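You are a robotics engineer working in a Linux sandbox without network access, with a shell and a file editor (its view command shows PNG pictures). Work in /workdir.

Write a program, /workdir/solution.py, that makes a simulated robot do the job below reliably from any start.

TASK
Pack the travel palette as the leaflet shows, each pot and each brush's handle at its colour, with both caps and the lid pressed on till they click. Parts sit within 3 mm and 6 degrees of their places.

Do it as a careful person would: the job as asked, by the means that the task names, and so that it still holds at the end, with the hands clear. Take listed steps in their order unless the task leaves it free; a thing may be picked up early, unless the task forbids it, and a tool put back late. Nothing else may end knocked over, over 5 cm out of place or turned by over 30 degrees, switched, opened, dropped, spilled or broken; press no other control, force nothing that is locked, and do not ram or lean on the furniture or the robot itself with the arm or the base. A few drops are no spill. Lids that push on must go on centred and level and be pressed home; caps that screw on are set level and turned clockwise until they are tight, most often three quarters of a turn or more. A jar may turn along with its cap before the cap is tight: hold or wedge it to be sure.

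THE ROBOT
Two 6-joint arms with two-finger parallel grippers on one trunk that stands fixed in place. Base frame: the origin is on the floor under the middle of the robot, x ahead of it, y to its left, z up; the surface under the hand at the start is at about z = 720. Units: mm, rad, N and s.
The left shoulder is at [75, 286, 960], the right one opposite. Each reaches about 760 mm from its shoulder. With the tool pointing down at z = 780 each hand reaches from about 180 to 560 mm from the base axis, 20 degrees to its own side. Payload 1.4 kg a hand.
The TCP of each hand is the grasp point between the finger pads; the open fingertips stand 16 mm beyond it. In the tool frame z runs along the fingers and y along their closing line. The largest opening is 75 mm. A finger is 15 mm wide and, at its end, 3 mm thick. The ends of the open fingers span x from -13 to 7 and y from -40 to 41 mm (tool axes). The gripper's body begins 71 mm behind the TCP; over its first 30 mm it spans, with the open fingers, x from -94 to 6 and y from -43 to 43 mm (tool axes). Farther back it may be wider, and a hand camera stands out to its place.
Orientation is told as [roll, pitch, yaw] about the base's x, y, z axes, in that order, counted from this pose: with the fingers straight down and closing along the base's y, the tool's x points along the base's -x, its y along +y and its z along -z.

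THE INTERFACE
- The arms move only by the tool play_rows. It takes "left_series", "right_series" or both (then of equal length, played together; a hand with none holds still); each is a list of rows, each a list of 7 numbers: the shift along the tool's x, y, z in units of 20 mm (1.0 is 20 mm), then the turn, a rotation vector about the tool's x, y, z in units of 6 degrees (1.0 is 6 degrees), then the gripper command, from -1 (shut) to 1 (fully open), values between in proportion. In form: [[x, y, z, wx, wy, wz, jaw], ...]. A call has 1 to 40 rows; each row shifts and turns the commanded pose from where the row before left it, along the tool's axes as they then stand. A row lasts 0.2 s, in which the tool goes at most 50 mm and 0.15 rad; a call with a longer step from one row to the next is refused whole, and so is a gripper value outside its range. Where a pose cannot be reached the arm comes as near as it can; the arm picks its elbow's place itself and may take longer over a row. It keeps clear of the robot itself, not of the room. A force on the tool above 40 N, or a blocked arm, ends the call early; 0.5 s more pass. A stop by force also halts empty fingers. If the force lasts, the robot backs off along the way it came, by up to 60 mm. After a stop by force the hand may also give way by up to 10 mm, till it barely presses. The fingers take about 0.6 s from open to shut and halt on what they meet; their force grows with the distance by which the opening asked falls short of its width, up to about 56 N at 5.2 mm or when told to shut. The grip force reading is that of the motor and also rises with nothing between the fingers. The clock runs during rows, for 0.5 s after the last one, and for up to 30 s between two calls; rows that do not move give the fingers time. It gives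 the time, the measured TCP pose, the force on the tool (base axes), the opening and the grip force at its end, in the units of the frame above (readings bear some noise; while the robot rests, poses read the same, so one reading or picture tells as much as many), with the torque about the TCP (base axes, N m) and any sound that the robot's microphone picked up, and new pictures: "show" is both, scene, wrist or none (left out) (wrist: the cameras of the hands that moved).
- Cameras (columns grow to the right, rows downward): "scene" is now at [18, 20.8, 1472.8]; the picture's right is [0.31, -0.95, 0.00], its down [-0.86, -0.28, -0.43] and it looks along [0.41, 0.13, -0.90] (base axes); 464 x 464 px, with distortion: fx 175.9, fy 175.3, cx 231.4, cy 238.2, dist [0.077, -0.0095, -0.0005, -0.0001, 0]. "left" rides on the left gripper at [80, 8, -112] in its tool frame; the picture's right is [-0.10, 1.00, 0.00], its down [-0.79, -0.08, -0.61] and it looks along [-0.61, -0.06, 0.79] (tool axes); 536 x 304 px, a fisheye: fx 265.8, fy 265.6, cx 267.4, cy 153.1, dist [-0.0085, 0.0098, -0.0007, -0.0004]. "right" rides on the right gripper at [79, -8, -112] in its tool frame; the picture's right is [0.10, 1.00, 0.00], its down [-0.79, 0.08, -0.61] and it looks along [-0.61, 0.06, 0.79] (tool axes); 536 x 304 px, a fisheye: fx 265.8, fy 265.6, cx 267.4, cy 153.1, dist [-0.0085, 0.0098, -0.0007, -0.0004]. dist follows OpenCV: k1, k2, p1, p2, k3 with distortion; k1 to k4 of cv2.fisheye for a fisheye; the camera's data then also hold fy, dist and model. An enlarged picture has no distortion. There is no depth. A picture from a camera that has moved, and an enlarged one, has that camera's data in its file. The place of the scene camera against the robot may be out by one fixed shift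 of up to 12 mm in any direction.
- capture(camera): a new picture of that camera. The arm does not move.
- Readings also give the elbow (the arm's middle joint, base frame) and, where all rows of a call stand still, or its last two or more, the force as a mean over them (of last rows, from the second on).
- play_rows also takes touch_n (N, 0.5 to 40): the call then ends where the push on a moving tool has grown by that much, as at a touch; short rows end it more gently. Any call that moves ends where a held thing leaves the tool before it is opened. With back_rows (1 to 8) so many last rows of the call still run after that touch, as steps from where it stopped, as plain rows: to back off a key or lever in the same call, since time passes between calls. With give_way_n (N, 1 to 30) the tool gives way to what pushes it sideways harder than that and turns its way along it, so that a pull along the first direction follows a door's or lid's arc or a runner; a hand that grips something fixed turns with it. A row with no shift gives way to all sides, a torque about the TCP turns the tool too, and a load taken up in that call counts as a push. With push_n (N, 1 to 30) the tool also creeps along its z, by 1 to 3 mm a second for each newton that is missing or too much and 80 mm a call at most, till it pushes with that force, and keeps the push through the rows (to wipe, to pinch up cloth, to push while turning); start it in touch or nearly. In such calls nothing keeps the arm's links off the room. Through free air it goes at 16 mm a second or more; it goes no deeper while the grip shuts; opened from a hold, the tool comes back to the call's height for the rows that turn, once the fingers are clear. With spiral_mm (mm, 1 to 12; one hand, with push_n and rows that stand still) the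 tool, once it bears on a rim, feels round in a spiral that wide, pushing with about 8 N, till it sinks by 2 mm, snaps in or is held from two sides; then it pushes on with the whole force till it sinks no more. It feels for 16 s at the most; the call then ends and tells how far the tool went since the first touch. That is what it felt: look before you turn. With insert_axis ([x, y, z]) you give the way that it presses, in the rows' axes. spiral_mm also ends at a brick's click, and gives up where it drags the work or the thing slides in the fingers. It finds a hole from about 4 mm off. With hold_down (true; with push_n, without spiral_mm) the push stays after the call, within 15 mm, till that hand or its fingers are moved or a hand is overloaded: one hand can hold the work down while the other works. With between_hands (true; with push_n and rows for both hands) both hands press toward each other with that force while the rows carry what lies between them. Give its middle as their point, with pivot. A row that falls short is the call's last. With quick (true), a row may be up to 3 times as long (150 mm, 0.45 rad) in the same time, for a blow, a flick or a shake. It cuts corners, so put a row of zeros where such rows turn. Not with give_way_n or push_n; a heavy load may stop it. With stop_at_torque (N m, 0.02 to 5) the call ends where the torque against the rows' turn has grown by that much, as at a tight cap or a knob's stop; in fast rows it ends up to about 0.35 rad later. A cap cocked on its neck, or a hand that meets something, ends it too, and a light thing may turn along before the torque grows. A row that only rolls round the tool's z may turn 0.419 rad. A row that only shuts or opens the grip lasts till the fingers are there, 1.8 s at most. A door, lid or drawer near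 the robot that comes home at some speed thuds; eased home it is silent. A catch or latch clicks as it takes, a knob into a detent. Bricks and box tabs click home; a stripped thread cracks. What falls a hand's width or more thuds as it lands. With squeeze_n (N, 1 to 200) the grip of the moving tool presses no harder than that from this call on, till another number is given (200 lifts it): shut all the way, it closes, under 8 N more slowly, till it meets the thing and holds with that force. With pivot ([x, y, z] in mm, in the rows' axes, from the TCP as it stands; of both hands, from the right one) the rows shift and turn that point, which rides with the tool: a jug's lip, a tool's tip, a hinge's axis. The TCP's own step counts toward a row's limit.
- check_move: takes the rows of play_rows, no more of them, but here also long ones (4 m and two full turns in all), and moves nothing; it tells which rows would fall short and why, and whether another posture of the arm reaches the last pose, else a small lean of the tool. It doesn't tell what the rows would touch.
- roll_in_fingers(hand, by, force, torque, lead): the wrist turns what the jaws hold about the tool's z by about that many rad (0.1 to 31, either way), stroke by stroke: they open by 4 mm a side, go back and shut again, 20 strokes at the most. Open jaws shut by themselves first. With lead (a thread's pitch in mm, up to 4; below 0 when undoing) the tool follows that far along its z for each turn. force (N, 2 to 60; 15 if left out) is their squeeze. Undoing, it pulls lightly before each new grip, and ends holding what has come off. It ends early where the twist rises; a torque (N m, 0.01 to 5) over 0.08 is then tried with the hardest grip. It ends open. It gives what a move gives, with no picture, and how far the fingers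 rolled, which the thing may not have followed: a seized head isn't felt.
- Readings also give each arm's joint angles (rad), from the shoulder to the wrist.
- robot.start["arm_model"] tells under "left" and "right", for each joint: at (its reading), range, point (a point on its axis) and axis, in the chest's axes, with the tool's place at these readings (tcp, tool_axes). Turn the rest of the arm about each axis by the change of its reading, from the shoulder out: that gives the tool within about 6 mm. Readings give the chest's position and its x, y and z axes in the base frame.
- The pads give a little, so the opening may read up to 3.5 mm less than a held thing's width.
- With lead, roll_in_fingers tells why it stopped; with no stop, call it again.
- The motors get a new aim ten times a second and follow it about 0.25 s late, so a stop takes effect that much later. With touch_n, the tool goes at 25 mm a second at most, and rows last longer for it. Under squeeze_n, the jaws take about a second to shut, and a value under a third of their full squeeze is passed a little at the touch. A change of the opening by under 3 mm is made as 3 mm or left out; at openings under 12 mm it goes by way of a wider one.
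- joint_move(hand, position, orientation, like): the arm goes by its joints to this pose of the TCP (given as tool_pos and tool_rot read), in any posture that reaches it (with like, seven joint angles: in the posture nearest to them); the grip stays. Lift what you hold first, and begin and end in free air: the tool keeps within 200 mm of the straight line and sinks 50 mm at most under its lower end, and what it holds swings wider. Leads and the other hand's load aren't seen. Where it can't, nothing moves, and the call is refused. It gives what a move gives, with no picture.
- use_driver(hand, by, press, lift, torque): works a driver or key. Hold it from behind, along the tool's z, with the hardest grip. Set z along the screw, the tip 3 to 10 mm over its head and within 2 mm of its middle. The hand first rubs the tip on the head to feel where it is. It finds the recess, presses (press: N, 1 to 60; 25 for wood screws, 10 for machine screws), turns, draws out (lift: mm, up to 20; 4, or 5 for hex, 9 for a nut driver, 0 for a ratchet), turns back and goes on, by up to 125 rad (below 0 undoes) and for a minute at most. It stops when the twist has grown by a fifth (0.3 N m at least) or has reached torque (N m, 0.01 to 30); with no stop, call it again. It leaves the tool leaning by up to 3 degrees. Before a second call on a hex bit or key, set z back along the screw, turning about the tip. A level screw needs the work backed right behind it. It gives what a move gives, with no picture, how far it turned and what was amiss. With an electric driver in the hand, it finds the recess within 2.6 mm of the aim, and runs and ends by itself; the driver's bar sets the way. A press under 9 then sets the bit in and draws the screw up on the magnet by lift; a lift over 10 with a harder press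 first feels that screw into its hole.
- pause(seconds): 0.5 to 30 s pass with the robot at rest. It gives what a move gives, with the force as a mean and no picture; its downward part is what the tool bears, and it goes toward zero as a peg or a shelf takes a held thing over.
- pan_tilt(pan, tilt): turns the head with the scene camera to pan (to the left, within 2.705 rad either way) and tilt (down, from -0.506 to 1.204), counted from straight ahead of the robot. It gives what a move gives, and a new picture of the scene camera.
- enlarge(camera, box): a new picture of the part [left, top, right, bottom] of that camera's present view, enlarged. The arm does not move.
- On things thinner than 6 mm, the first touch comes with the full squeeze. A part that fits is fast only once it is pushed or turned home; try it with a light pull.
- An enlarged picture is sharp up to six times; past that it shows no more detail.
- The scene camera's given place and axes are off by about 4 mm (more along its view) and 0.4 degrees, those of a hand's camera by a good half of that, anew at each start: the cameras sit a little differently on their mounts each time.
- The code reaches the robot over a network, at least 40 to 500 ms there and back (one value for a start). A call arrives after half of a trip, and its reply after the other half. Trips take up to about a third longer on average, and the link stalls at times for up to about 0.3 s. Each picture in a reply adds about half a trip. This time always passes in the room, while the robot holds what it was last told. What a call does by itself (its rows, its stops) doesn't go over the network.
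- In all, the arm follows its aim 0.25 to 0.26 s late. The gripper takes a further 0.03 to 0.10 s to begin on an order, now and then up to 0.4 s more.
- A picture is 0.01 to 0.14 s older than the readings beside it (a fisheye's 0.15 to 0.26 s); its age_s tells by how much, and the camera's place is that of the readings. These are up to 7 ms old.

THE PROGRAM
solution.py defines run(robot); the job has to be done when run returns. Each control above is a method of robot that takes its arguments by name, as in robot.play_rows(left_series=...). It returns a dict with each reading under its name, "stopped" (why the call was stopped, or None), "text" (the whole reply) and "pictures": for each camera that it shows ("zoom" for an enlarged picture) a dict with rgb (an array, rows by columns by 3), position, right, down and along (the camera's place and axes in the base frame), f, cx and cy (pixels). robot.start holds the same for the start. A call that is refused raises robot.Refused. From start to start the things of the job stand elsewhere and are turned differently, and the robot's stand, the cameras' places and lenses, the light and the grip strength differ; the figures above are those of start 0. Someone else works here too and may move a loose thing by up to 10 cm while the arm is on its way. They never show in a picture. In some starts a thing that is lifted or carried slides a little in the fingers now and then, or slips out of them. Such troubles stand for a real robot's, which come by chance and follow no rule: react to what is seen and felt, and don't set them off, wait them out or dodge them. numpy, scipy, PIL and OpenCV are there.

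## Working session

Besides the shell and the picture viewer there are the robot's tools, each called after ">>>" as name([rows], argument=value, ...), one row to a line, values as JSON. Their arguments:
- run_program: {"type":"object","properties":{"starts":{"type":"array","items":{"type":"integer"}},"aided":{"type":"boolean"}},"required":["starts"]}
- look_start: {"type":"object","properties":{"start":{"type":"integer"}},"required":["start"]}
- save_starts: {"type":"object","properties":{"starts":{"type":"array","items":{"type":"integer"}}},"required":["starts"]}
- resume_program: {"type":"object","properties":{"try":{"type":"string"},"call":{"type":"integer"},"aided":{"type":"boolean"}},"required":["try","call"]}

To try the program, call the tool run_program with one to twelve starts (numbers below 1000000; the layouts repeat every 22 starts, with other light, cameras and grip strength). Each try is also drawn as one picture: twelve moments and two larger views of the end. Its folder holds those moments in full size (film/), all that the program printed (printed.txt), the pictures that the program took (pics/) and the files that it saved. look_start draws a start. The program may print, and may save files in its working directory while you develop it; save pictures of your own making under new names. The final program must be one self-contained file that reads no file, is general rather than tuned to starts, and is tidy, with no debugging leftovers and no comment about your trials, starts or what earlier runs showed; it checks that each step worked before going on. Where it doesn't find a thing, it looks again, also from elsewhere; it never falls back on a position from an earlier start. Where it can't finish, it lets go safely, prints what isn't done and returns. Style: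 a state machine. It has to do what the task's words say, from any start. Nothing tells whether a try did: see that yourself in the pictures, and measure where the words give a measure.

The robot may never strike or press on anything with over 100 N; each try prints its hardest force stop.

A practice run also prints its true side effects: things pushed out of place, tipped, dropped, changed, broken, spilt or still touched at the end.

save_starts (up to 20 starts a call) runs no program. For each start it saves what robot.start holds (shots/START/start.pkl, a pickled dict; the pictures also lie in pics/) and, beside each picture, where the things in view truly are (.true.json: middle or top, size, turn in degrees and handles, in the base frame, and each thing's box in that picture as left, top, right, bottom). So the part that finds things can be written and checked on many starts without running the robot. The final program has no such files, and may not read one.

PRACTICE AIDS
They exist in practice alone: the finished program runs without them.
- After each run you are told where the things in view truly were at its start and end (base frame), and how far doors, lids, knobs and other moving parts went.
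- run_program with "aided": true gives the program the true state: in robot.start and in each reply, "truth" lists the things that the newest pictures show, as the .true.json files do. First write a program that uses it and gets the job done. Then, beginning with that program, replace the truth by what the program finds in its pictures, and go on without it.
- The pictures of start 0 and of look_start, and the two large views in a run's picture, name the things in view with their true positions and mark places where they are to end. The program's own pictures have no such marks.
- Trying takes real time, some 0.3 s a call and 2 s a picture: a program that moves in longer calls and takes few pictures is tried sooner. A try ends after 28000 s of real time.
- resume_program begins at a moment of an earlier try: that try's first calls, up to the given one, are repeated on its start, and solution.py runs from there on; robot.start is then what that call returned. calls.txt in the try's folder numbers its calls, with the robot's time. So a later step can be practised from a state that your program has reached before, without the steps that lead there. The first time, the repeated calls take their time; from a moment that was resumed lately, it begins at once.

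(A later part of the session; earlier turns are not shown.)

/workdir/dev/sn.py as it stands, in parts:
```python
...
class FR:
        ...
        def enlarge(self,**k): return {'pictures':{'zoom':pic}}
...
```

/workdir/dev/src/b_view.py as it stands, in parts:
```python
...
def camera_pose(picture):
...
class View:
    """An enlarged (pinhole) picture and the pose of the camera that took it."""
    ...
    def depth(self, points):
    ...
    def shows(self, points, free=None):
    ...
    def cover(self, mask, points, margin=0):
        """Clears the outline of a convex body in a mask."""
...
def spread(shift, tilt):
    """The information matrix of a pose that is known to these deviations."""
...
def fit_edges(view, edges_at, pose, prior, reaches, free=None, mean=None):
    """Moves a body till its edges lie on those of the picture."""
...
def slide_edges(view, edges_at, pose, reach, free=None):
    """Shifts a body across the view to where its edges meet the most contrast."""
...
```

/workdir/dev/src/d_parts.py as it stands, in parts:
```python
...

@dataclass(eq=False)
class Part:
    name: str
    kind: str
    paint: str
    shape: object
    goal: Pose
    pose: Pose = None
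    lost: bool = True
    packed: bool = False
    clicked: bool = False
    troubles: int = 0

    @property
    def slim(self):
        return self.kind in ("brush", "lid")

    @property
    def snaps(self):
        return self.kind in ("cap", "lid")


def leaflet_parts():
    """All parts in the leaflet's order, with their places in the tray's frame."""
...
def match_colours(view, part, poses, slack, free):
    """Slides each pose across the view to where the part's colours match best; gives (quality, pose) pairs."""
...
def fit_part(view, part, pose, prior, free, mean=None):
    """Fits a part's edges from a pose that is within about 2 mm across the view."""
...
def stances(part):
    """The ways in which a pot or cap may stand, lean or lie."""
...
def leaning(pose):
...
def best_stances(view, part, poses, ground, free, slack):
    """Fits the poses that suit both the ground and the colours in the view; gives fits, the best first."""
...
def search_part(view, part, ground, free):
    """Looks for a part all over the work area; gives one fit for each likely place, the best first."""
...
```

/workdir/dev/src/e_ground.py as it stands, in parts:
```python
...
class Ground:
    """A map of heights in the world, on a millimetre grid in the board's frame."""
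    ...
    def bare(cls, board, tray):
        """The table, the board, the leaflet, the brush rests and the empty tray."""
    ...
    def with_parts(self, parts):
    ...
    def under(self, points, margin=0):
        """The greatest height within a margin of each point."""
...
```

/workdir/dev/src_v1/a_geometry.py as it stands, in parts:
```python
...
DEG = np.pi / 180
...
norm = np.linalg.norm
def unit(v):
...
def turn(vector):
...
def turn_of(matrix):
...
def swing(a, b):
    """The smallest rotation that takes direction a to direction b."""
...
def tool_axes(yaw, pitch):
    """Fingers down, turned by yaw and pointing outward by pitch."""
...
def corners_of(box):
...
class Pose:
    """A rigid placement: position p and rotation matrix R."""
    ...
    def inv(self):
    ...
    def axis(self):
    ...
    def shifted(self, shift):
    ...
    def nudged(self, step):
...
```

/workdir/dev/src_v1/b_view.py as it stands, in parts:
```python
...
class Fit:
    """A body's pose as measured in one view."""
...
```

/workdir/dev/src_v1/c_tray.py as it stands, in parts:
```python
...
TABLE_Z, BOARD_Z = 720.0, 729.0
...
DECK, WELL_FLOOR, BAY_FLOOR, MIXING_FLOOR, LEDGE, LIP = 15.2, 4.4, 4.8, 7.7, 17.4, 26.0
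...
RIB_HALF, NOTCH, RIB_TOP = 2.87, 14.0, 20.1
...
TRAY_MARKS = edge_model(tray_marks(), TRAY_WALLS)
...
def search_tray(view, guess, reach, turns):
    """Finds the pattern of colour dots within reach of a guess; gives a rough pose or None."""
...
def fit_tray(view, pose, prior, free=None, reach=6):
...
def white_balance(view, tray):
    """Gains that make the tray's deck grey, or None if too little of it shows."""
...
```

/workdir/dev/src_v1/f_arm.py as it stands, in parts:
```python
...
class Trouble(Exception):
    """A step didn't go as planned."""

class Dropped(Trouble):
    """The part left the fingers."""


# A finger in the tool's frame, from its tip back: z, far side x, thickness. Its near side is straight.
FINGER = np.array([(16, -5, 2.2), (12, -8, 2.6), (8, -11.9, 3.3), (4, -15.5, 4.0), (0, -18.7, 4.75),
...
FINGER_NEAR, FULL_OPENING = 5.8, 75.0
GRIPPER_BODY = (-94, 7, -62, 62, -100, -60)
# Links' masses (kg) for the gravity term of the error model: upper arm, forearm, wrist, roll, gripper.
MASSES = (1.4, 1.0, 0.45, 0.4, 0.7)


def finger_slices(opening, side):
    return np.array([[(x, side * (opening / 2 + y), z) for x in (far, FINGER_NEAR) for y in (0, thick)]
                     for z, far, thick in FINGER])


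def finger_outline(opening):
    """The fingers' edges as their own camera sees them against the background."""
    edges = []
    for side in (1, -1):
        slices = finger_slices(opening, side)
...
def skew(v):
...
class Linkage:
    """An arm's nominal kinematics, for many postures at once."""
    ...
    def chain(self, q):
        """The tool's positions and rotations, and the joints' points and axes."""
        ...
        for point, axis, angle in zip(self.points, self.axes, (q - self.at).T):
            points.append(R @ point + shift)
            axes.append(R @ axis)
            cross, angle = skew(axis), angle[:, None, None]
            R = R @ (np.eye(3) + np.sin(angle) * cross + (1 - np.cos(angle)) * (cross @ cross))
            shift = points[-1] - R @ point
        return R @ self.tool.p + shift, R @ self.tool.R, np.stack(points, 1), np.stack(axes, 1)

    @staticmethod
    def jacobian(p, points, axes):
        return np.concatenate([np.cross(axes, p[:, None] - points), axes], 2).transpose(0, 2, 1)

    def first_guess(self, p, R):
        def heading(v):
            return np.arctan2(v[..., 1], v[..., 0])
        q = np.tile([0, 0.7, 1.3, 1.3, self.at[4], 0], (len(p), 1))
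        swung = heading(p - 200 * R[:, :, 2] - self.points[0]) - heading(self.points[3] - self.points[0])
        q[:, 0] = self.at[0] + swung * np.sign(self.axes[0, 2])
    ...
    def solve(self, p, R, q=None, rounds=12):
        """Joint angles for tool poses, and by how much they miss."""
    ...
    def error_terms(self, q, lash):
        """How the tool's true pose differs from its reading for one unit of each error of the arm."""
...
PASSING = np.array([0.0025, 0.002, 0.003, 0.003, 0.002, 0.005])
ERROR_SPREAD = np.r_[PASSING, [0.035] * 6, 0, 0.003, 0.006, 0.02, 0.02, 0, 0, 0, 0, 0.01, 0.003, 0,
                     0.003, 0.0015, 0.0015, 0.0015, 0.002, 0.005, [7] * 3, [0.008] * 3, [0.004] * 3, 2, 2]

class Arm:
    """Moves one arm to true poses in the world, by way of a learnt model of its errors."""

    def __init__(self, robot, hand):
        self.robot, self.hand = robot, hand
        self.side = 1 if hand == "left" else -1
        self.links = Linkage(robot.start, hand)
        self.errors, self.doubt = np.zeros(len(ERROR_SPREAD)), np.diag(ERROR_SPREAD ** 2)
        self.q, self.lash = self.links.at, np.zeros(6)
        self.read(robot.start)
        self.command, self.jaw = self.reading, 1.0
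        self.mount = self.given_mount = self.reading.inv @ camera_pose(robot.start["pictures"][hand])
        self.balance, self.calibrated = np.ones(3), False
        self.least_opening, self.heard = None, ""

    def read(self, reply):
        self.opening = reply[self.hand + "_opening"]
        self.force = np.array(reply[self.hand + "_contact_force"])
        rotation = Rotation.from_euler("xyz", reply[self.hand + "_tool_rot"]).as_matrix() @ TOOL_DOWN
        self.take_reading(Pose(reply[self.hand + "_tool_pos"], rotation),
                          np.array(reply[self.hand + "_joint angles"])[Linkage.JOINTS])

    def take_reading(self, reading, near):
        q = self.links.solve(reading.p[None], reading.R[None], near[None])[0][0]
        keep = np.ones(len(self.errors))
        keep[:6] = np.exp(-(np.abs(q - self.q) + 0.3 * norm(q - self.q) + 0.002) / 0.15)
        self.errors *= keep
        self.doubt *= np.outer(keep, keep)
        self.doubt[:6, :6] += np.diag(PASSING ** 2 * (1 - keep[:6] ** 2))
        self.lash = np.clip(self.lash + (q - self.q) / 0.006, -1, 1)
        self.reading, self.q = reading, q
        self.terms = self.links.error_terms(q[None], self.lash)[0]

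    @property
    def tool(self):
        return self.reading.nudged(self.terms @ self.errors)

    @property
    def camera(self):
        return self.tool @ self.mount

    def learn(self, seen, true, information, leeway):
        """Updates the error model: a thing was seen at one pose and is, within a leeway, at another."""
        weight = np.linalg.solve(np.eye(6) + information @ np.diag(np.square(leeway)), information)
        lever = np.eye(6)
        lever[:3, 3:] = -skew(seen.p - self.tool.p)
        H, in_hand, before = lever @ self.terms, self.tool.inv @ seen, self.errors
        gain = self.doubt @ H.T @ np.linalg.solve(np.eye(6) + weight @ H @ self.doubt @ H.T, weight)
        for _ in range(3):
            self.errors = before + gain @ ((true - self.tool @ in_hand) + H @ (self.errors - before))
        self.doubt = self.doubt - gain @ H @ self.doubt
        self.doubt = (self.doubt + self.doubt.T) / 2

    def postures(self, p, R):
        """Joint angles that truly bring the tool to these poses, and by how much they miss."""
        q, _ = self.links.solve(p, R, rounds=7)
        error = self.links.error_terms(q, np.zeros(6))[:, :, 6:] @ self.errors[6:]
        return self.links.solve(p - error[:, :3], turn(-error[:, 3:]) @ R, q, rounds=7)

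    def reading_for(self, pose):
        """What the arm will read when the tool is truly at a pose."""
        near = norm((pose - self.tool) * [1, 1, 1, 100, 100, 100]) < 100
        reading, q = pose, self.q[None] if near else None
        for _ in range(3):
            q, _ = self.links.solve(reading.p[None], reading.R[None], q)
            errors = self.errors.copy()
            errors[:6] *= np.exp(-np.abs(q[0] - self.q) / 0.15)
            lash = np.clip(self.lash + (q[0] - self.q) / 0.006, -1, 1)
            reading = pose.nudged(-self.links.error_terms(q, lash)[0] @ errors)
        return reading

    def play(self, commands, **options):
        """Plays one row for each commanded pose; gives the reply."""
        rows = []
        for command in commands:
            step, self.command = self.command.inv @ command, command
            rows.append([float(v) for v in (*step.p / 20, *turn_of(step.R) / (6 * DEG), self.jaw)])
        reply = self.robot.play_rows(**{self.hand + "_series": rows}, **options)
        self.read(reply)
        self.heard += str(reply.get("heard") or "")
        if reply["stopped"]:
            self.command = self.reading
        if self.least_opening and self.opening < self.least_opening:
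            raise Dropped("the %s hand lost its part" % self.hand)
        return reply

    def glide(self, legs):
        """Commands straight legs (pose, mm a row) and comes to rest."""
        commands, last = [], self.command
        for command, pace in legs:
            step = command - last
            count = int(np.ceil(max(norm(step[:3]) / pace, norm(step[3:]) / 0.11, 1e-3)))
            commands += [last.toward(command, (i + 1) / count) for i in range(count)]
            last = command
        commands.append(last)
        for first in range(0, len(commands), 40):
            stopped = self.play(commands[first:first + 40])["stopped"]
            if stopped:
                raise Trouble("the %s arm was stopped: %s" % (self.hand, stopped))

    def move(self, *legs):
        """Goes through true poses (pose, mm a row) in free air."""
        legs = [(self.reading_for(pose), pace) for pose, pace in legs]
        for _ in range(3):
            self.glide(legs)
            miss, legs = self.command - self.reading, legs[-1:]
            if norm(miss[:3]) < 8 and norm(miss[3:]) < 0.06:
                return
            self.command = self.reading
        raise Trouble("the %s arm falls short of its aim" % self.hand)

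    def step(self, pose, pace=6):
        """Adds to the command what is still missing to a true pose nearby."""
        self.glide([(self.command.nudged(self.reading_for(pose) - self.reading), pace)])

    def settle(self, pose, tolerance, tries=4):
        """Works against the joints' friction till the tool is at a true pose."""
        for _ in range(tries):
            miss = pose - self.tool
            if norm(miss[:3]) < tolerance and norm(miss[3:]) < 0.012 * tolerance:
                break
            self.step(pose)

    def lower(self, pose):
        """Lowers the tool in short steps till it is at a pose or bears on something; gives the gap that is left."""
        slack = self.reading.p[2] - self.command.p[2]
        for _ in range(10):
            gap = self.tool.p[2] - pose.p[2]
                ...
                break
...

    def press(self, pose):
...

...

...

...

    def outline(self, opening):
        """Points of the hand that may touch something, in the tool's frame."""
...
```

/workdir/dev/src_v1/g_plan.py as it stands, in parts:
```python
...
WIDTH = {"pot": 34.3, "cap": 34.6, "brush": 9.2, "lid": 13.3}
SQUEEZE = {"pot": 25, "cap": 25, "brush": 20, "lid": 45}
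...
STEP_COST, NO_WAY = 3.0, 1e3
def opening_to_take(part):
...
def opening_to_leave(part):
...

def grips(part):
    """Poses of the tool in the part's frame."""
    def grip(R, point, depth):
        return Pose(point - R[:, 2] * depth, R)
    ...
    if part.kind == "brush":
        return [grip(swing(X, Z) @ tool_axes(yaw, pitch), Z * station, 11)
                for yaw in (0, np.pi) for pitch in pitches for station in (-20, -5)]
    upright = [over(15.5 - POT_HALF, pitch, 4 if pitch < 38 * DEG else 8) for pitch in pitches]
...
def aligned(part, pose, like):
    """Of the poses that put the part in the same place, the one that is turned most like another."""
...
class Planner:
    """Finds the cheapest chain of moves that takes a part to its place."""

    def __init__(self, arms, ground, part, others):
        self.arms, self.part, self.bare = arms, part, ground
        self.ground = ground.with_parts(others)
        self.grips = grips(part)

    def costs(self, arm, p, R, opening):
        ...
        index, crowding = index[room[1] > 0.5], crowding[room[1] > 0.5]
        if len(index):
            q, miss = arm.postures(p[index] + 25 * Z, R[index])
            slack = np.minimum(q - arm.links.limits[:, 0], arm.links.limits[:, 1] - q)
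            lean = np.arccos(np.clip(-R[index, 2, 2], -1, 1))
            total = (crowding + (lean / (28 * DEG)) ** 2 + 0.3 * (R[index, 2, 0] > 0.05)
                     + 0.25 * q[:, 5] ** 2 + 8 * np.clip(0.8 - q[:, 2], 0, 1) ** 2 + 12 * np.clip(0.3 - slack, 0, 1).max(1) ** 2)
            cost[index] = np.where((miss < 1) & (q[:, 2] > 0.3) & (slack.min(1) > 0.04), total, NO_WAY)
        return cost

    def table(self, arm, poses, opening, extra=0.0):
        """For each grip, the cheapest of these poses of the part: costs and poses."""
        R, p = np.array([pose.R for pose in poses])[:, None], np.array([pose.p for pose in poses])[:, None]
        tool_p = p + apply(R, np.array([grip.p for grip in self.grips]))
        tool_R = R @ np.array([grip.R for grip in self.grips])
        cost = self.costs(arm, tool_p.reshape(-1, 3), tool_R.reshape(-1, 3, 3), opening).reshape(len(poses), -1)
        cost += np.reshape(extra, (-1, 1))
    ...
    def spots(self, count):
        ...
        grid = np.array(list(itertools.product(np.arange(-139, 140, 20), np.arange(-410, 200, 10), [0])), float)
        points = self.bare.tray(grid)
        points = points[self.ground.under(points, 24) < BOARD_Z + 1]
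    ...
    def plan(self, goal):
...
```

```bash
cd /workdir/dev && python - <<'E'
s=open('src/f_arm.py').read()
head=s[:s.index('class Arm:')]
head=head.replace('''MASSES = (1.4, 1.0, 0.45, 0.4, 0.7)
''','''MASSES = (1.4, 1.0, 0.45, 0.4, 0.7)
# The joints' stiffness (N mm / rad), and by how much each trails its command for friction.
STIFFNESS = np.array([80e3, 80e3, 80e3, 10e3, 10e3, 10e3])
FRICTION = np.array([1.2, 5.5, 1.5, 2.2, 1.8, 1.5]) * 1e-3
# The shelf that the arms stand on, and balls (x, y, z, radius) about the hand that must keep off it.
SHELF = np.array([-100, 163, -435, 435, 829, 855])
HAND_BALLS = np.array([(0, 0, 0, 38), (80, 8, -112, 20), (80, -8, -112, 20), (-40, 0, -130, 50), (0, 0, -170, 50)]
                      + [(x, y, -85, 34) for x in (0, -60) for y in (45, -45)])
CLEARANCE = 22.0
# Parts of a hand camera's picture: beyond the fingers, under the camera, and all that is in front.
BEYOND, BENEATH, WIDE = (124, 0, 412, 180), (124, 124, 412, 304), (100, 20, 436, 200)
''')
head=head.replace('''    @staticmethod
    def jacobian''','''    def pose(self, q):
        p, R, _, _ = self.chain(q[None])
        return Pose(p[0], R[0])

    def shelf_room(self, q):
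        p, R, _, _ = self.chain(q)
        centres = p[:, None] + HAND_BALLS[:, :3] @ R.transpose(0, 2, 1)
        outside = np.maximum(SHELF[0::2] - centres, centres - SHELF[1::2]).clip(0)
        return (norm(outside, axis=2) - HAND_BALLS[:, 3]).min(1)

    def slack(self, q):
        """How far each posture is from a joint's end, a stretched elbow or a shoulder that leans back."""
        return np.c_[q - self.limits[:, 0], self.limits[:, 1] - q, q[:, 2] - 0.33, q[:, 1] + 0.33].min(1)

    @staticmethod
    def jacobian''')
body='''class Arm:
    """Moves one arm to true poses in the world, by way of a learnt model of its errors."""

    def __init__(self, robot, hand):
        self.robot, self.hand = robot, hand
        self.side = 1 if hand == "left" else -1
        self.links = Linkage(robot.start, hand)
        self.errors, self.doubt = np.zeros(len(ERROR_SPREAD)), np.diag(ERROR_SPREAD ** 2)
        self.q, self.lash = self.links.at, np.zeros(6)
        self.read(robot.start)
        self.wish, self.drag, self.command, self.jaw = self.q, np.zeros(6), self.reading, 1.0
        self.mount = self.given_mount = self.reading.inv @ camera_pose(robot.start["pictures"][hand])
        self.balance, self.calibrated = np.ones(3), False
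        self.least_opening, self.heard = None, ""

    # ---- where the tool is

    def read(self, reply):
        self.opening, self.push = reply[self.hand + "_opening"], reply[self.hand + "_contact_force"][2]
        self.take_joints(np.array(reply[self.hand + "_joint angles"])[Linkage.JOINTS])

    def take_joints(self, q):
        keep = np.ones(len(self.errors))
        keep[:6] = np.exp(-(np.abs(q - self.q) + 0.3 * norm(q - self.q) + 0.002) / 0.15)
        self.errors = self.errors * keep
        self.doubt *= np.outer(keep, keep)
        self.doubt[:6, :6] += np.diag(PASSING ** 2 * (1 - keep[:6] ** 2))
        self.lash, self.q = self.lash_at(q), q
        self.reading, self.terms = self.links.pose(q), self.links.error_terms(q[None], self.lash)[0]

    def lash_at(self, q):
        return np.clip(self.lash + (q - self.q) / 0.006, -1, 1)

    @property
    def tool(self):
        return self.reading.nudged(self.terms @ self.errors)

    @property
    def camera(self):
        return self.tool @ self.mount

    def learn(self, seen, true, information, leeway):
        """Updates the error model: a thing was seen at one pose and is, within a leeway, at another."""
        weight = np.linalg.solve(np.eye(6) + information @ np.diag(np.square(leeway)), information)
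        lever = np.eye(6)
        lever[:3, 3:] = -skew(seen.p - self.tool.p)
        H, in_hand, before = lever @ self.terms, self.tool.inv @ seen, self.errors
        gain = self.doubt @ H.T @ np.linalg.solve(np.eye(6) + weight @ H @ self.doubt @ H.T, weight)
        for _ in range(3):
            self.errors = before + gain @ ((true - self.tool @ in_hand) + H @ (self.errors - before))
        self.doubt = self.doubt - gain @ H @ self.doubt
        self.doubt = (self.doubt + self.doubt.T) / 2

    def lasting_errors(self, q):
        return self.links.error_terms(q, np.zeros(6))[:, :, 6:] @ self.errors[6:]

    def postures(self, p, R):
        """Joint angles that truly bring the tool to these poses, and whether the arm can take them."""
        q, _ = self.links.solve(p, R, rounds=7)
        error = self.lasting_errors(q)
        q, miss = self.links.solve(p - error[:, :3], turn(-error[:, 3:]) @ R, q, rounds=7)
        return q, (miss < 1) & (self.links.slack(q) > 0.03) & (self.links.shelf_room(q) > 6)

    def posture_near(self, pose):
        """Joint angles for a pose, or for the nearest one in or out from the shoulder that the arm can take."""
        outward = unit((pose.p - self.links.points[0]) * [1, 1, 0])
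        p = pose.p + np.outer(sorted(range(-140, 141, 4), key=abs), outward)
        q, possible = self.postures(p, np.tile(pose.R, (len(p), 1, 1)))
        if not possible.any():
            raise Trouble("the %s arm can't get there" % self.hand)
        return q[possible.argmax()]

    def joints_for(self, pose):
        """What the joints will read when the tool is truly at a pose nearby."""
        q = self.q
        for _ in range(4):
            errors = self.errors.copy()
            errors[:6] *= np.exp(-np.abs(q - self.q) / 0.15)
            reading = pose.nudged(-self.links.error_terms(q[None], self.lash_at(q))[0] @ errors)
            q = (q + 3 * self.links.solve(reading.p[None], reading.R[None], q[None])[0][0]) / 4
        return q

    # ---- moving

    def play(self, wishes, **options):
        """Plays one row for each set of joint angles, leading each joint by its friction."""
        rows, before = [], (self.wish, self.drag, self.command)
        for wish in wishes:
            self.drag = np.clip(self.drag + (wish - self.wish) / 0.0015, -1, 1)
            command = self.links.pose(wish + self.drag * FRICTION)
            step, self.wish, self.command = self.command.inv @ command, wish, command
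            rows.append([float(v) for v in (*step.p / 20, *turn_of(step.R) / (6 * DEG), self.jaw)])
        try:
            reply = self.robot.play_rows(**{self.hand + "_series": rows}, **options)
        except self.robot.Refused as refusal:
            self.wish, self.drag, self.command = before
            raise Trouble("a move of the %s arm was refused: %s" % (self.hand, refusal))
        self.read(reply)
        self.heard += str(reply.get("heard") or "")
        fault = reply["stopped"] or next((line for line in reply["text"].splitlines() if "out of reach" in line), None)
        if fault:
            self.wish, self.drag, self.command = self.q, np.zeros(6), self.reading
        if self.least_opening and self.opening < self.least_opening:
            self.least_opening = None
            raise Dropped("the part slipped out of the %s hand" % self.hand)
        if fault:
            raise Trouble("the %s arm was held up: %s" % (self.hand, fault))

    def follow(self, *legs):
        """Commands legs (joint angles, mm a row) that are straight in the joints, with a rest after each."""
        wishes, last = [], self.wish
        for wish, pace in legs:
            wish = np.clip(wish, self.links.limits[:, 0] + 0.02, self.links.limits[:, 1] - 0.02)
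            p, R, _, _ = self.links.chain(np.linspace(last, wish, 9))
            turns = norm(turn_of(R[1:] @ R[:-1].transpose(0, 2, 1)), axis=1)
            count = max(8 * norm(np.diff(p, axis=0), axis=1).max() / pace, 8 * turns.max() / 0.11,
                        np.abs(wish - last).max() / 0.13)
            wishes += [*np.linspace(last, wish, int(count) + 2)[1:], wish]
            last = wish
        for first in range(0, len(wishes), 40):
            self.play(wishes[first:first + 40])

    def travel(self, pose, ground, load=np.zeros((0, 3)), height=0.0):
        """Rises over all that is in the way, goes across and comes down at a pose; load is in the tool's frame."""
        start, points = self.tool, np.vstack([self.outline(FULL_OPENING), load])
        for _ in range(10):
            ends = [self.posture_near(end.shifted(Z * max(height - end.p[2], 0))) for end in (start, pose)]
            q = np.linspace(*ends, 50)
            (p, R, _, _), error = self.links.chain(q), self.lasting_errors(q)
            p, R = p + error[:, :3], turn(error[:, 3:]) @ R
            swept = p[:, None] + points @ R.transpose(0, 2, 1)
            lack = (ground.under(swept, 15) - swept[..., 2]).max(1) + CLEARANCE
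            lack = np.maximum(lack, 15 * (self.links.shelf_room(q) < 5))
            if lack.max() < 1:
                break
            height = max(height + 4, p[lack.argmax(), 2] + lack.max())
        else:
            raise Trouble("the %s arm has no free way" % self.hand)
        legs = [(ends[1], 35)] + [(self.posture_near(pose), 18)] * bool(height > pose.p[2])
        if height > start.p[2]:
            legs[:0] = [(self.joints_for(start.shifted(Z * min(height - start.p[2], 20))), 12), (ends[0], 20)]
        self.follow(*legs)

    def step(self, pose, pace=6):
        """Goes to a true pose nearby, making up for what the joints have fallen short so far."""
        self.follow((self.joints_for(pose) + np.clip(self.wish - self.q, -0.015, 0.015), pace))

    def settle(self, pose, tolerance, tries=3):
        for _ in range(tries):
            self.step(pose)
            miss = pose - self.tool
            if norm(miss[:2]) < tolerance and abs(miss[2]) < 2 and norm(miss[3:]) < 0.012 * tolerance:
                break

    def downward(self):
        """The joints' turns for one mm straight down, and their give for one newton of push."""
        p, _, points, axes = self.links.chain(self.q[None])
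        J = self.links.jacobian(p, points, axes)[0]
        rate = np.linalg.solve(J, [0, 0, -1, 0, 0, 0])
        return rate, -J[2] / STIFFNESS

    def lower(self, height):
        """Lowers the tool straight down till it is at a height or bears on something; gives the gap that is left."""
        start, lead, free_push, sunk = self.tool, self.wish - self.q, max(self.push, 0), 0.0
        while self.tool.p[2] - height > 0.7:
            sunk += min(self.tool.p[2] - height, 3.5)
            self.follow((self.joints_for(start.shifted(-Z * sunk)) + lead, 4))
            if sunk - (start.p[2] - self.tool.p[2]) > 6 or self.push > free_push + 4.5:
                break
        return self.tool.p[2] - height

    def press(self):
        """Pushes straight down ever harder till something clicks; tells whether it did."""
        for force in (10, 16, 22, 28, 33):
            if not self.heard:
                p, _, points, axes = self.links.chain(self.q[None])
                self.follow((self.q - self.links.jacobian(p, points, axes)[0, 2] * force / STIFFNESS, 7))
        return bool(self.heard)

    def relax(self):
        """Takes the push off the tool without moving it."""
        for _ in range(3):
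            if np.abs(self.wish - self.q).max() > 0.004:
                self.follow((self.q, 15))

    def set_opening(self, opening, **options):
        self.jaw, self.least_opening = float(np.clip(2 * opening / FULL_OPENING - 1, -1, 1)), None
        self.play([self.wish] * 2, **options)

    # ---- seeing

    def look(self, box):
        """A view from the hand's camera, with the hand itself masked."""
        picture = self.robot.enlarge(camera=self.hand, box=list(box))["pictures"]["zoom"]
        reading = camera_pose(picture) @ self.given_mount.inv
        self.take_joints(self.links.solve(reading.p[None], reading.R[None], self.q[None])[0][0])
        view = View(picture, self.camera, self.balance)
        view.cover(view.free, self.tool(corners_of(GRIPPER_BODY)), 6)
        for side in (1, -1):
            slices = self.tool(finger_slices(self.opening, side))
            for pair in zip(slices, slices[1:]):
                view.cover(view.free, np.vstack(pair), 5 if self.calibrated else 14)
        return view

    def find_fingers(self, view):
        """Corrects the camera's place on its mount by where the open fingers show in a view."""
        outline, everywhere = finger_outline(self.opening), np.ones_like(view.free)
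        start = slide_edges(view, outline, self.tool, 20, everywhere)
        fit = fit_edges(view, outline, start, spread(3, 0.002), (6, 4, 2, 2), everywhere, self.tool)
        shift = self.tool.inv(fit.pose.p)
        if fit.support < 0.75 or norm(shift) > 16:
            return False
        self.mount = self.mount.shifted(-shift)
        view.pose = self.camera
        return True

'''
body=body[:body.index('    def downward')]+body[body.index('    def lower'):]
open('src/f_arm.py','w').write(head+body+s[s.index('    def outline(self'):])
E
python - <<'E'
f='/workdir/dev/src/g_plan.py'
def sub(a,b):
    s=open(f).read(); assert s.count(a)==1,(a,s.count(a)); open(f,'w').write(s.replace(a,b))
sub('''        return [grip(swing(X, Z) @ tool_axes(yaw, pitch), Z * station, 11)
''','''        depth = 11 if raised else 14
        return [grip(swing(X, Z) @ tool_axes(yaw, pitch), Z * station, depth)
''')
sub('''def grips(part):
    """Poses of the tool in the part's frame."""
''','''def grips(part, raised):
    """Poses of the tool in the part's frame; a brush that is raised on ribs can be taken deeper."""
''')
sub('''    def __init__(self, arms, ground, part, others):
        self.arms, self.part, self.bare = arms, part, ground
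        self.ground = ground.with_parts(others)
        self.grips = grips(part)
''','''    def __init__(self, arms, ground, part, shunned):
        self.arms, self.ground, self.part, self.shunned = arms, ground, part, shunned
        self.grips = grips(part, part.pose.p[2] - ground.under(part.pose([0, 0, -12]), 10) > 9)
''')
s=open(f).read()
a=s.index('        if len(index):'); b=s.index('        return cost\n')
s=s[:a]+'''        if len(index):
            p, R = p[index], R[index]
            q, possible = arm.postures(p + 25 * Z, R)
            low = arm.links.solve(p - arm.lasting_errors(q)[:, :3], arm.links.chain(q)[1], q, rounds=3)[0]
            shelf = np.minimum(arm.links.shelf_room(q), arm.links.shelf_room(low))
            slack = np.minimum(arm.links.slack(q), arm.links.slack(low))
            lean = np.arccos(np.clip(-R[:, 2, 2], -1, 1))
            total = (crowding + (lean / (28 * DEG)) ** 2 + 0.3 * (R[:, 2, 0] > 0.05) + 0.25 * q[:, 5] ** 2
                     + 8 * np.clip(0.8 - q[:, 2], 0, 1) ** 2 + 12 * np.clip(0.3 - slack, 0, 1) ** 2
                     + 3 * np.clip(1 - shelf / 35, 0, 1))
            for other, pose in self.shunned:
                similar = (norm(p - pose.p, axis=1) < 25) & (np.sum(R * pose.R, axis=(1, 2)) > 2.9)
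                total += 4 * (similar & (other is arm))
            cost[index] = np.where(possible & (slack > 0.05) & (shelf > 8), total, NO_WAY)
'''+s[b:]
s=s.replace("points = self.bare.tray(grid)","points = self.ground.board(grid)")
open(f,'w').write(s)
E
```

```text
(no output)
```

```bash
cd /workdir/dev && sed -i 's/    troubles: int = 0/    attempts: int = 0/' src/d_parts.py && cat > src/h_task.py <<'E'
# ---------------------------------------------------------------- the head

class Head:
    """The scene camera; the tray tells by how much its given pose is off."""

    def __init__(self, robot):
        self.robot, self.correction, self.balance, self.wide = robot, Pose(), np.ones(3), None

    def face(self, point):
        pan = float(np.arctan2(point[1] - 60, point[0]))
        self.wide = self.robot.pan_tilt(pan=pan, tilt=1.0)["pictures"]["scene"]

    def look(self, frame, area):
        """An enlarged view of an area (x0, x1, y0, y1) in a frame, with the robot's shelf masked."""
        wide = self.wide
        local = (self.correction @ camera_pose(wide)).inv(frame(corners_of((*area, 0, 10))))
        matrix = np.array([[wide["f"], 0, wide["cx"]], [0, wide["fy"], wide["cy"]], [0, 0, 1]])
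        pixels = cv2.projectPoints(local, np.zeros(3), np.zeros(3), matrix, np.array(wide["dist"]))[0][:, 0]
        box = np.clip(np.r_[pixels.min(0), pixels.max(0)], 0, len(wide["rgb"]) - 1)
        picture = self.robot.enlarge(camera="scene", box=[int(v) for v in box])["pictures"]["zoom"]
        view = View(picture, self.correction @ camera_pose(picture), self.balance)
        view.cover(view.free, self.correction(corners_of(SHELF)))
        return view


# ---------------------------------------------------------------- the job

TRAY_AREA = (-170, 170, -190, 190)
SURVEY_AREAS = (TRAY_AREA, (-200, 240, -470, -170), (-170, 170, 170, 480))
TRAY_TURNS = np.radians(np.arange(-12, 13, 3))
STOWED = {"aside": (300, 440, 930, 30 * DEG), "parked": (30, 590, 950, 90 * DEG)}
FOUND, HOVER = 1.05, 45.0
# How far above its place a part is still clear of what takes it, and how far above it may come to bear.
ENTRY = {"pot": DECK - WELL_FLOOR, "cap": 8.0, "brush": RIB_TOP - NOTCH + 2, "lid": LIP - LEDGE}
BEARING = {"pot": 4.0, "cap": 5.5, "brush": 3.5, "lid": 5.5}
# Where a part is aimed, from its place, each time that it doesn't go in.
NUDGES = np.array([(0, 0, 0), (0, 0, 0), (1.5, 0, 0), (-1.5, 0, 0), (0, 1.5, 0), (0, -1.5, 0)])
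MOST_ATTEMPTS, MOST_TROUBLES = 14, 20


class Packer:
    """The state machine: each state is a method that gives the next one."""

    def __init__(self, robot):
        self.robot, self.head, self.parts = robot, Head(robot), leaflet_parts()
        self.arms = [Arm(robot, "left"), Arm(robot, "right")]
        self.stowed = {arm: None for arm in self.arms}
        self.ground = Ground(Pose(), np.full(Ground.SIZE, BOARD_Z + 80, np.float32))
        self.board = self.tray = self.arm = self.part = self.move = self.held = None
        self.shunned, self.audited, self.troubles, self.misses = [], False, 0, 0

    def run(self):
        state = self.find_tray
        while state and self.troubles < MOST_TROUBLES + 4:
            try:
                state = state()
            except (Trouble, self.robot.Refused, np.linalg.LinAlgError, cv2.error) as trouble:
                print("Trouble in %s: %s" % (state.__name__, trouble))
                self.troubles += 1
                state = self.recover
        undone = [part.name for part in self.parts if not part.packed]
        print("Not done: " + ", ".join(undone) if undone else "The palette is packed.")

    # ---- the world

    def others(self, part):
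        return [other for other in self.parts if other is not part and other.pose is not None]

    def pot_under(self, cap):
        return next(part for part in self.parts if part.kind == "pot" and part.paint == cap.paint)

    def set_tray(self, pose):
        """Takes note of where the tray stands; what is packed goes with it."""
        tray = Pose([*pose.p[:2], BOARD_Z], swing(pose.axis, Z) @ pose.R)
        for part in self.parts:
            if part.packed:
                part.pose = tray @ self.tray.inv @ part.pose
        self.board, self.tray = self.board or tray, tray
        self.ground = Ground.bare(self.board, tray)

    def goal(self, part):
        """A part's place in the world; a cap's is on its pot, which has some play in its well."""
        goal = self.tray @ part.goal
        if part.kind == "cap":
            play = (self.pot_under(part).pose.p - goal.p) * [1, 1, 0]
            goal = goal.shifted(play / max(norm(play), 1))
        return goal

    def support(self, part):
        """What a part may rest on."""
        return self.ground.with_parts([other for other in self.others(part) if other.packed])

    def seated(self, part, pose):
        """The nearest pose in which a part rests level on something, or None."""
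        goal = self.goal(part) if part.kind != "cap" or self.pot_under(part).packed else None
        if goal and norm((pose.p - goal.p) * [1, 1, 2]) < 8 and not leaning(pose):
            if part.snaps and not part.clicked:
                return None
            return Pose([*pose.p[:2], goal.p[2]], swing(pose.axis, goal.axis if not part.slim else pose.axis) @ pose.R)
        return self.support(part).seated(part, pose)

    def in_place(self, part):
        miss = part.pose - aligned(part, self.goal(part), part.pose)
        limit = 5 if part.clicked else 1.8 if part.kind == "brush" and part.attempts < 3 else 2.8
        return part.clicked == part.snaps and norm(miss[:3]) < limit and norm(miss[3:]) < 5 * DEG

    def aim(self):
        """The tool's pose that puts the held part at its place."""
        move, part = self.move, self.part
        place = aligned(part, self.goal(part), move.place).shifted(NUDGES[self.misses]) if move.final else move.place
        return aligned(part, place, place @ move.grip @ self.held) @ self.held.inv

    # ---- moving about

    def travel(self, pose):
        self.stowed[self.arm] = None
        if self.held is None:
            self.arm.travel(pose, self.ground.with_parts(self.others(None)))
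        else:
            load = self.held(np.vstack([self.part.shape.skin, *self.part.shape.solids]))
            self.arm.travel(pose, self.ground.with_parts(self.others(self.part)), load)

    def stow(self, arm, where):
        """Takes an arm to the side ("aside") or out of the head's sight ("parked")."""
        if self.stowed[arm] not in (where, "parked"):
            x, y, z, yaw = STOWED[where]
            pose = Pose([x, arm.side * y, z], tool_axes(arm.side * yaw, 0))
            arm.travel(pose, self.ground.with_parts(self.others(None)), height=860)
            self.stowed[arm] = where

    def call_on(self, arm):
        """Makes room for an arm, which is to work next."""
        self.arm = arm
        self.stow(next(other for other in self.arms if other is not arm), "aside")

    def viewpoint(self, point, height, turned=0.0, least_pitch=0.0):
        """A pose at a height over the board from which the hand's camera sees a point, or None."""
        arm, poses = self.arm, []
        offset = point - arm.links.points[0]
        for extra, pitch in itertools.product((0, 45, -45, 90, -90), np.arange(least_pitch, 50 * DEG, 5 * DEG)):
            R = tool_axes(np.arctan2(offset[1], offset[0]) + turned + extra * DEG, pitch)
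            eye, ray = R @ arm.mount.p, R @ [-0.48, 0, 0.88]
            poses.append(Pose(point - eye - ray * (point[2] - eye[2] - BOARD_Z - height) / ray[2], R))
        q, possible = arm.postures(np.array([pose.p for pose in poses]), np.array([pose.R for pose in poses]))
        possible &= (q[:, 2] > 0.6) & (arm.links.shelf_room(q) > 30)
        return poses[possible.argmax()] if possible.any() else None

    # ---- looking

    def unhidden(self, view, part):
        """The mask of a view without the parts that may hide this one (or the tray, for None)."""
        free = view.free.copy()
        for other in self.others(part):
            if part is None or view.depth(other.pose.p) < view.depth(part.pose.p) - 8:
                view.cover(free, other.pose(other.shape.hull), 4)
        return free

    def sight_tray(self, view, doubtful=False):
        """Finds the tray in a view, where it is expected or within a hand's width of that."""
        free = self.unhidden(view, None)
        if view.shows(TRAY_MARKS(self.tray, view.pose.p)[0], free).sum() < 50:
            return None
        near = slide_edges(view, TRAY_MARKS, self.tray, 14, free)
        fit = Fit(near) if doubtful else fit_tray(view, near, spread(10, 0.04), free)
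        if fit.support < 0.7:
            rough = search_tray(view, self.tray, 110, TRAY_TURNS)
            if rough:
                fit = max(fit, fit_tray(view, rough, spread(30, 0.1), free, 8), key=lambda fit: fit.support)
        return fit if fit.support > 0.55 and fit.matched > 60 else None

    def anchor(self, view):
        """Learns the arm's errors from the tray, if a view shows enough of it."""
        arm = self.arm
        fit = self.sight_tray(view, not arm.calibrated)
        if fit is None:
            return False
        if not arm.calibrated:
            gains = white_balance(view, fit.pose)
            arm.balance = arm.balance if gains is None else gains
        elif norm((fit.pose.p - self.tray.p)[:2]) > 20:
            if fit.support < 0.75:
                return False
            self.set_tray(fit.pose)
        arm.learn(fit.pose, self.tray, fit.information, np.r_[[0.2] * 3, [0.001] * 3])
        view.pose = arm.camera
        return True

    def sight_near(self, view, part, slack):
        """Finds a part within some mm of its last known pose; in deep shadow its edges alone tell."""
        free = self.unhidden(view, part)
        reach = int(np.clip(slack * view.f / view.depth(part.pose.p), 3, 24))
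        starts = part.pose, slide_edges(view, part.shape.edges, part.pose, reach, free)
        fits = [fit_part(view, part, start, spread(4, [0.05, 0.05, 0.1]), free) for start in starts]
        if part.slim:
            poses = [part.pose.nudged(np.r_[0, 0, 0, Z * angle * DEG]) for angle in (0, -2, 2, -5, 5)]
        else:
            poses = [part.pose] + [Pose(part.pose.p, R) for R in stances(part)] * (slack > 10)
        fits += best_stances(view, part, poses, self.support(part), free, slack)
        fits = [fit for fit in fits if fit.score > FOUND or (fit.support > 0.55 and fit.score > 0.6)]
        return max(fits, key=lambda fit: fit.score + fit.support, default=None)

    def sight(self, view, part, slack):
        """Finds a part near its last known pose or, failing that, anywhere in a view."""
        fit = part.pose and self.sight_near(view, part, slack)
        if fit:
            return fit
        twins = [other for other in self.others(part) if other.paint == part.paint and other.slim == part.slim]
        return next((fit for fit in search_part(view, part, self.support(part), view.free) if fit.score > FOUND
                     and all(norm(fit.pose.p - twin.pose.p) > 22 for twin in twins if not twin.lost)), None)

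    def track(self, slack, box=None):
        """Measures the part while it isn't held, and learns from the tray and from what the part rests on."""
        arm, part = self.arm, self.part
        view = arm.look(box or (BENEATH if part.slim else BEYOND))
        self.anchor(view)
        fit = self.sight(view, part, slack)
        part.lost = fit is None
        if part.lost:
            return False
        known, part.pose = part.pose, fit.pose
        free = self.unhidden(view, part)
        fit = fit_part(view, part, fit.pose, spread(10, 0.1), free)
        in_hand, rest = arm.tool.inv @ fit.pose, self.seated(part, fit.pose)
        if rest:
            stayed = known is not None and norm(rest.p - known.p) < 12 and not part.slim
            across, tilt = 3 if stayed else 300, 0.05 if part.kind == "lid" else 0.015
            arm.learn(fit.pose, Pose([*(known if stayed else rest).p[:2], rest.p[2]], rest.R), fit.information,
                      np.array([across, across, 1, tilt, tilt, 3]))
            view.pose = arm.camera
        part.pose = arm.tool @ in_hand
        rest = self.seated(part, part.pose)
        if rest:
            level = fit_part(view, part, rest, spread([3, 3, 0.1], [0.002, 0.002, 0.1]), free)
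            part.pose = level.pose if level.support > fit.support - 0.15 else part.pose
        return True

    def inspect(self):
        """Measures the held part, which may have slid in the fingers, and the tray."""
        arm, part = self.arm, self.part
        boxes = (BENEATH, BEYOND) if part.slim else (BEYOND, BENEATH)
        view, fits = arm.look(boxes[0]), []
        expected, axes = arm.tool @ self.held, np.kron(np.eye(2), arm.tool.R)
        poses = [expected.nudged(np.r_[0, 0, 0, arm.tool.R[:, 1] * angle * DEG]) for angle in (0, -8, 8)]
        slid = [pose for _, pose in match_colours(view, part, poses, 10, view.free)[:2]]
        roll = 0.001 if part.kind == "lid" else 0.01
        for starts, give in (([expected], (1, 0.3, 1, roll, 0.01, roll)), ([expected, *slid], (4, 0.3, 4, roll, 0.12, roll))):
            prior = axes @ np.diag(np.power(give, -2.0)) @ axes.T
            fits.append(max((fit_part(view, part, start, prior, view.free, expected) for start in starts),
                            key=lambda fit: fit.score + fit.support))
        fit = fits[int(fits[1].support > fits[0].support + 0.05)]
        if fit.support > 0.5:
            self.held = arm.tool.inv @ fit.pose
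        part.pose = arm.tool @ self.held
        anchored = self.anchor(view) or (self.move.final and self.anchor(arm.look(boxes[1])))
        part.pose = arm.tool @ self.held
        return anchored

    def misfit(self):
        """How far sideways any point of the held part is from where it is aimed."""
        points = self.held(self.part.shape.skin)
        return norm((self.aim()(points) - self.arm.tool(points))[:, :2], axis=1).max()

    # ---- the states

    def find_tray(self):
        """Finds the tray with the head's camera, which fixes the world's frame."""
        for arm in self.arms:
            self.stow(arm, "parked")
        for y in (180, -120, 480):
            guess = Pose([440, y, BOARD_Z])
            self.head.face(guess.p)
            rough = search_tray(self.head.look(guess, (-230, 230, -280, 280)), guess, 200, TRAY_TURNS)
            if rough is None:
                continue
            self.head.face(rough.p)
            view = self.head.look(rough, TRAY_AREA)
            rough = search_tray(view, rough, 30, TRAY_TURNS) or rough
            fit = fit_tray(view, rough, spread(30, [0.02, 0.02, 0.1]), reach=3)
            if fit.support > 0.7:
                self.set_tray(fit.pose)
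                self.head.correction, self.head.balance = self.tray @ fit.pose.inv, white_balance(view, fit.pose)
                return self.survey
        raise Trouble("the tray isn't in sight")

    def survey(self):
        """Checks with the head's camera that what is packed is still there, and finds all that isn't."""
        for arm in self.arms:
            self.stow(arm, "parked")
        views = [self.head.look(self.board, area) for area in SURVEY_AREAS]
        fit = self.sight_tray(views[0])
        if fit and norm((fit.pose.p - self.tray.p)[:2]) > 2:
            self.set_tray(fit.pose)
        covered = [self.pot_under(part) for part in self.parts if part.kind == "cap" and part.clicked]
        for part in self.parts:
            if part.packed and part not in covered and not self.parts[-1].packed:
                fit = self.sight_near(views[0], part, 5)
                part.packed = fit is not None and norm((fit.pose.p - part.pose.p)[:2]) < 4
        for view, part in itertools.product(views, self.parts):
            part.lost = not part.packed
            if part.packed:
                view.cover(view.free, part.pose(part.shape.hull), 2)
        sightings = [(part, fit) for part in self.parts if part.lost for view in views
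                     for fit in search_part(view, part, self.support(part), view.free) if fit.score > FOUND]
        for part, fit in sorted(sightings, key=lambda sighting: -sighting[1].score):
            taken = any(other.slim == part.slim and norm(other.pose.p - fit.pose.p) < (9 if part.slim else 22)
                        for other in self.parts if not other.lost and not other.packed)
            if part.lost and not taken:
                part.pose, part.lost = self.seated(part, fit.pose) or fit.pose, False
        return self.choose

    def choose(self):
        """Plans the next move of the first part that isn't packed."""
        self.move, self.part = None, next((part for part in self.parts if not part.packed), None)
        part = self.part
        if part is None or part.attempts >= MOST_ATTEMPTS:
            return self.finish
        if part.kind == "lid" and not self.audited:
            self.audited = True
            return self.survey
        if part.lost:
            return self.seek
        self.move = Planner(self.arms, self.ground.with_parts(self.others(part)), part, self.shunned).plan(self.goal(part))
        if self.move is None:
            part.attempts += 1
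            return self.seek
        self.call_on(self.move.arm)
        return self.approach if self.arm.calibrated else self.calibrate

    def calibrate(self):
        """Learns an arm's errors from several views of the tray."""
        arm, fingers, anchors = self.arm, False, 0
        arm.set_opening(FULL_OPENING)
        for y, height, turned, pitch in ((0, 140, 0, 0), (-50, 110, 30, 0), (50, 110, -30, 0), (0, 90, 0, 25)):
            pose = self.viewpoint(self.tray([0, y + 20 + 50 * min(arm.side, 0), DECK]), height, turned * DEG, pitch * DEG)
            if pose:
                self.travel(pose)
                view = arm.look(WIDE)
                fingers = fingers or arm.find_fingers(view)
                anchors += self.anchor(view)
        if not fingers or anchors < 2:
            raise Trouble("the %s hand couldn't find its bearings" % arm.hand)
        arm.calibrated = True
        return self.choose

    def seek(self):
        """Looks for the part with the hands' cameras, where it last was and then ever farther off."""
        part = self.part
        points = [self.board([x, y, 10]) for x in (-170, 0, 170) for y in range(-420, 421, 120)]
        last = points[1] if part.pose is None else part.pose.p
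        for point in sorted(points + [last], key=lambda point: norm(point - last)):
            self.call_on(self.arms[int(point[1] < 0)])
            if not self.arm.calibrated:
                return self.calibrate
            pose = self.viewpoint(point, 110)
            if pose:
                self.arm.jaw = 1.0
                self.travel(pose)
                if self.track(22, WIDE):
                    part.packed = self.in_place(part)
                    return self.choose
        part.attempts += MOST_ATTEMPTS // 2
        raise Trouble("the %s isn't in sight" % part.name)

    def approach(self):
        """Brings the open fingers over the part and finds it from there."""
        move, arm, part = self.move, self.arm, self.part
        part.attempts += 1
        arm.jaw = 2 * opening_to_take(part) / FULL_OPENING - 1
        self.travel((move.source @ move.grip).shifted(Z * HOVER))
        if not self.track(22):
            raise Trouble("the %s isn't where it was" % part.name)
        part.packed, source = self.in_place(part), aligned(part, part.pose, move.source)
        change, move.source = source - move.source, source
        return self.choose if part.packed or norm(change[:3]) > 10 or norm(change[3:]) > 0.2 else self.grasp

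    def grasp(self):
        move, arm, part = self.move, self.arm, self.part
        arm.step((move.source @ move.grip).shifted(Z * (HOVER - 10)), 10)
        arm.step((move.source @ move.grip).shifted(Z * 11), 10)
        if not self.track(6) or norm(part.pose.p - move.source.p) > 8:
            raise Trouble("the %s isn't between the fingers" % part.name)
        move.source = aligned(part, part.pose, move.source)
        arm.settle((move.source @ move.grip).shifted(Z * 5), 1.0)
        if arm.lower((move.source @ move.grip).p[2]) > 3:
            raise Trouble("the fingers met something by the %s" % part.name)
        arm.set_opening(0, squeeze_n=SQUEEZE[part.kind])
        if not -5 < arm.opening - WIDTH[part.kind] < 2.5:
            raise Trouble("the fingers didn't close on the %s" % part.name)
        self.held, arm.least_opening = between_pads(part, arm.tool.inv @ move.source), 0.6 * arm.opening
        self.misses = 0
        return self.carry

    def carry(self):
        self.travel(self.aim().shifted(Z * (ENTRY[self.part.kind] + 22)))
        self.inspect()
        if self.misfit() > 15:
            self.travel(self.aim().shifted(Z * (ENTRY[self.part.kind] + 22)))
            self.inspect()
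        return self.insert if self.move.final else self.set_down

    def set_down(self):
        """Sets the part down at a resting place."""
        self.arm.step(self.aim().shifted(Z * 16))
        self.arm.settle(self.aim().shifted(Z * 8), 2)
        self.arm.lower(self.aim().p[2] - 8)
        return self.release

    def insert(self):
        """Lines the part up just over its place, and lowers it in."""
        arm, part, entry = self.arm, self.part, ENTRY[self.part.kind]
        arm.step(self.aim().shifted(Z * (entry + 12)))
        for _ in range(4):
            arm.settle(self.aim().shifted(Z * (entry + 4)), 0.7)
            if self.inspect() and self.misfit() < 1.2:
                break
        else:
            arm.settle(self.aim().shifted(Z * (entry + 3)), 0.7)
        arm.heard = ""
        if arm.lower(self.aim().p[2] - 2) - 2 > BEARING[part.kind]:
            return self.lift_again
        return self.press if part.snaps else self.release

    def press(self):
        self.part.clicked = self.arm.press() or self.part.clicked
        self.arm.relax()
        return self.release if self.part.clicked else self.lift_again

    def lift_again(self):
        """Takes the part off a place that it didn't go into, for another go."""
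        self.arm.relax()
        self.arm.step(self.arm.tool.shifted(Z * (ENTRY[self.part.kind] + 14)))
        if self.misses + 1 == len(NUDGES):
            raise Trouble("the %s doesn't go into its place" % self.part.name)
        self.misses += 1
        self.inspect()
        return self.insert

    def release(self):
        arm, part = self.arm, self.part
        arm.relax()
        part.pose, self.held = self.aim() @ self.held, None
        arm.set_opening(opening_to_leave(part))
        there = arm.tool
        arm.step(there.shifted(Z * 12))
        arm.step(there.shifted(Z * 34), 10)
        return self.verify

    def verify(self):
        part = self.part
        if not self.track(8 if self.move.final else 22):
            raise Trouble("the %s isn't where it was put" % part.name)
        part.packed = self.in_place(part)
        return self.choose

    def recover(self):
        """Takes a held part back to where it was, or else lets go of it gently, and takes stock."""
        arm, move, holding = self.arm, self.move, self.arm and self.arm.least_opening
        if move and (holding or self.held is None and not self.part.lost):
            self.shunned.append((arm, (move.place if holding else move.source) @ move.grip))
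        if holding and move.place is not move.source:
            arm.relax()
            self.move, self.misses = Move(arm, move.grip, move.source, move.source, False), 0
            return self.carry
        if self.held is not None:
            self.part.pose, self.held = arm.tool @ self.held, None
        self.move = None
        if move:
            arm.least_opening = None
            if holding:
                arm.lower(TABLE_Z)
            arm.relax()
            arm.set_opening(max(arm.opening, opening_to_leave(self.part)))
            arm.step(arm.tool.shifted(Z * 30))
        if self.troubles >= MOST_TROUBLES:
            return self.finish
        return self.survey if self.tray else self.find_tray

    def finish(self):
        for arm in self.arms:
            self.stow(arm, "parked")


def run(robot):
    Packer(robot).run()
E
python - <<'E'
f='/workdir/dev/src/g_plan.py'
s=open(f).read()
s=s.replace('''@dataclass
class Move:''','''def between_pads(part, pose):
    """A part's pose in the tool's frame once the closing pads have centred and squared it."""
    if part.kind == "lid":
        across = pose.R[:, 1] * np.sign(pose.R[1, 1])
    else:
        across = unit(Y - pose.axis * pose.axis[1])
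    return Pose(pose.p * [1, 0, 1], swing(across, Y) @ pose.R)


@dataclass
class Move:''')
open(f,'w').write(s)
f='/workdir/dev/src/f_arm.py'
s=open(f).read()
s=s.replace('''        self.heard += str(reply.get("heard") or "")
''','''        self.clicked |= any(word in str(reply.get("heard")) for word in ("snap", "click"))
''').replace('self.least_opening, self.heard = None, ""','self.least_opening, self.clicked = None, False').replace('if not self.heard:','if not self.clicked:').replace('return bool(self.heard)','return self.clicked')
s=s.replace('''class Dropped(Trouble):
    """The part left the fingers."""


''','').replace('raise Dropped(','raise Trouble(')
open(f,'w').write(s)
f='/workdir/dev/src/h_task.py'
s=open(f).read()
s=s.replace('arm.heard = ""','arm.clicked = False')
open(f,'w').write(s)
E
```

```text
(no output)
```

```bash
cd /workdir/dev && wc -l src/*.py && grep -n "clicked\|heard\|Dropped" src/f_arm.py && grep -n "between_pads" src/*.py && tail -5 src/h_task.py
```

```text
  115 src/a_geometry.py
  189 src/b_view.py
  153 src/c_tray.py
  238 src/d_parts.py
   87 src/e_ground.py
  361 src/f_arm.py
  180 src/g_plan.py
  484 src/h_task.py
 1807 total
153:        self.least_opening, self.clicked = None, False
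238:        self.clicked |= any(word in str(reply.get("heard")) for word in ("snap", "click"))
307:            if not self.clicked:
310:        return self.clicked
src/g_plan.py:58:def between_pads(part, pose):
src/h_task.py:389:        self.held, arm.least_opening = between_pads(part, arm.tool.inv @ move.source), 0.6 * arm.opening
            self.stow(arm, "parked")


def run(robot):
    Packer(robot).run()
```

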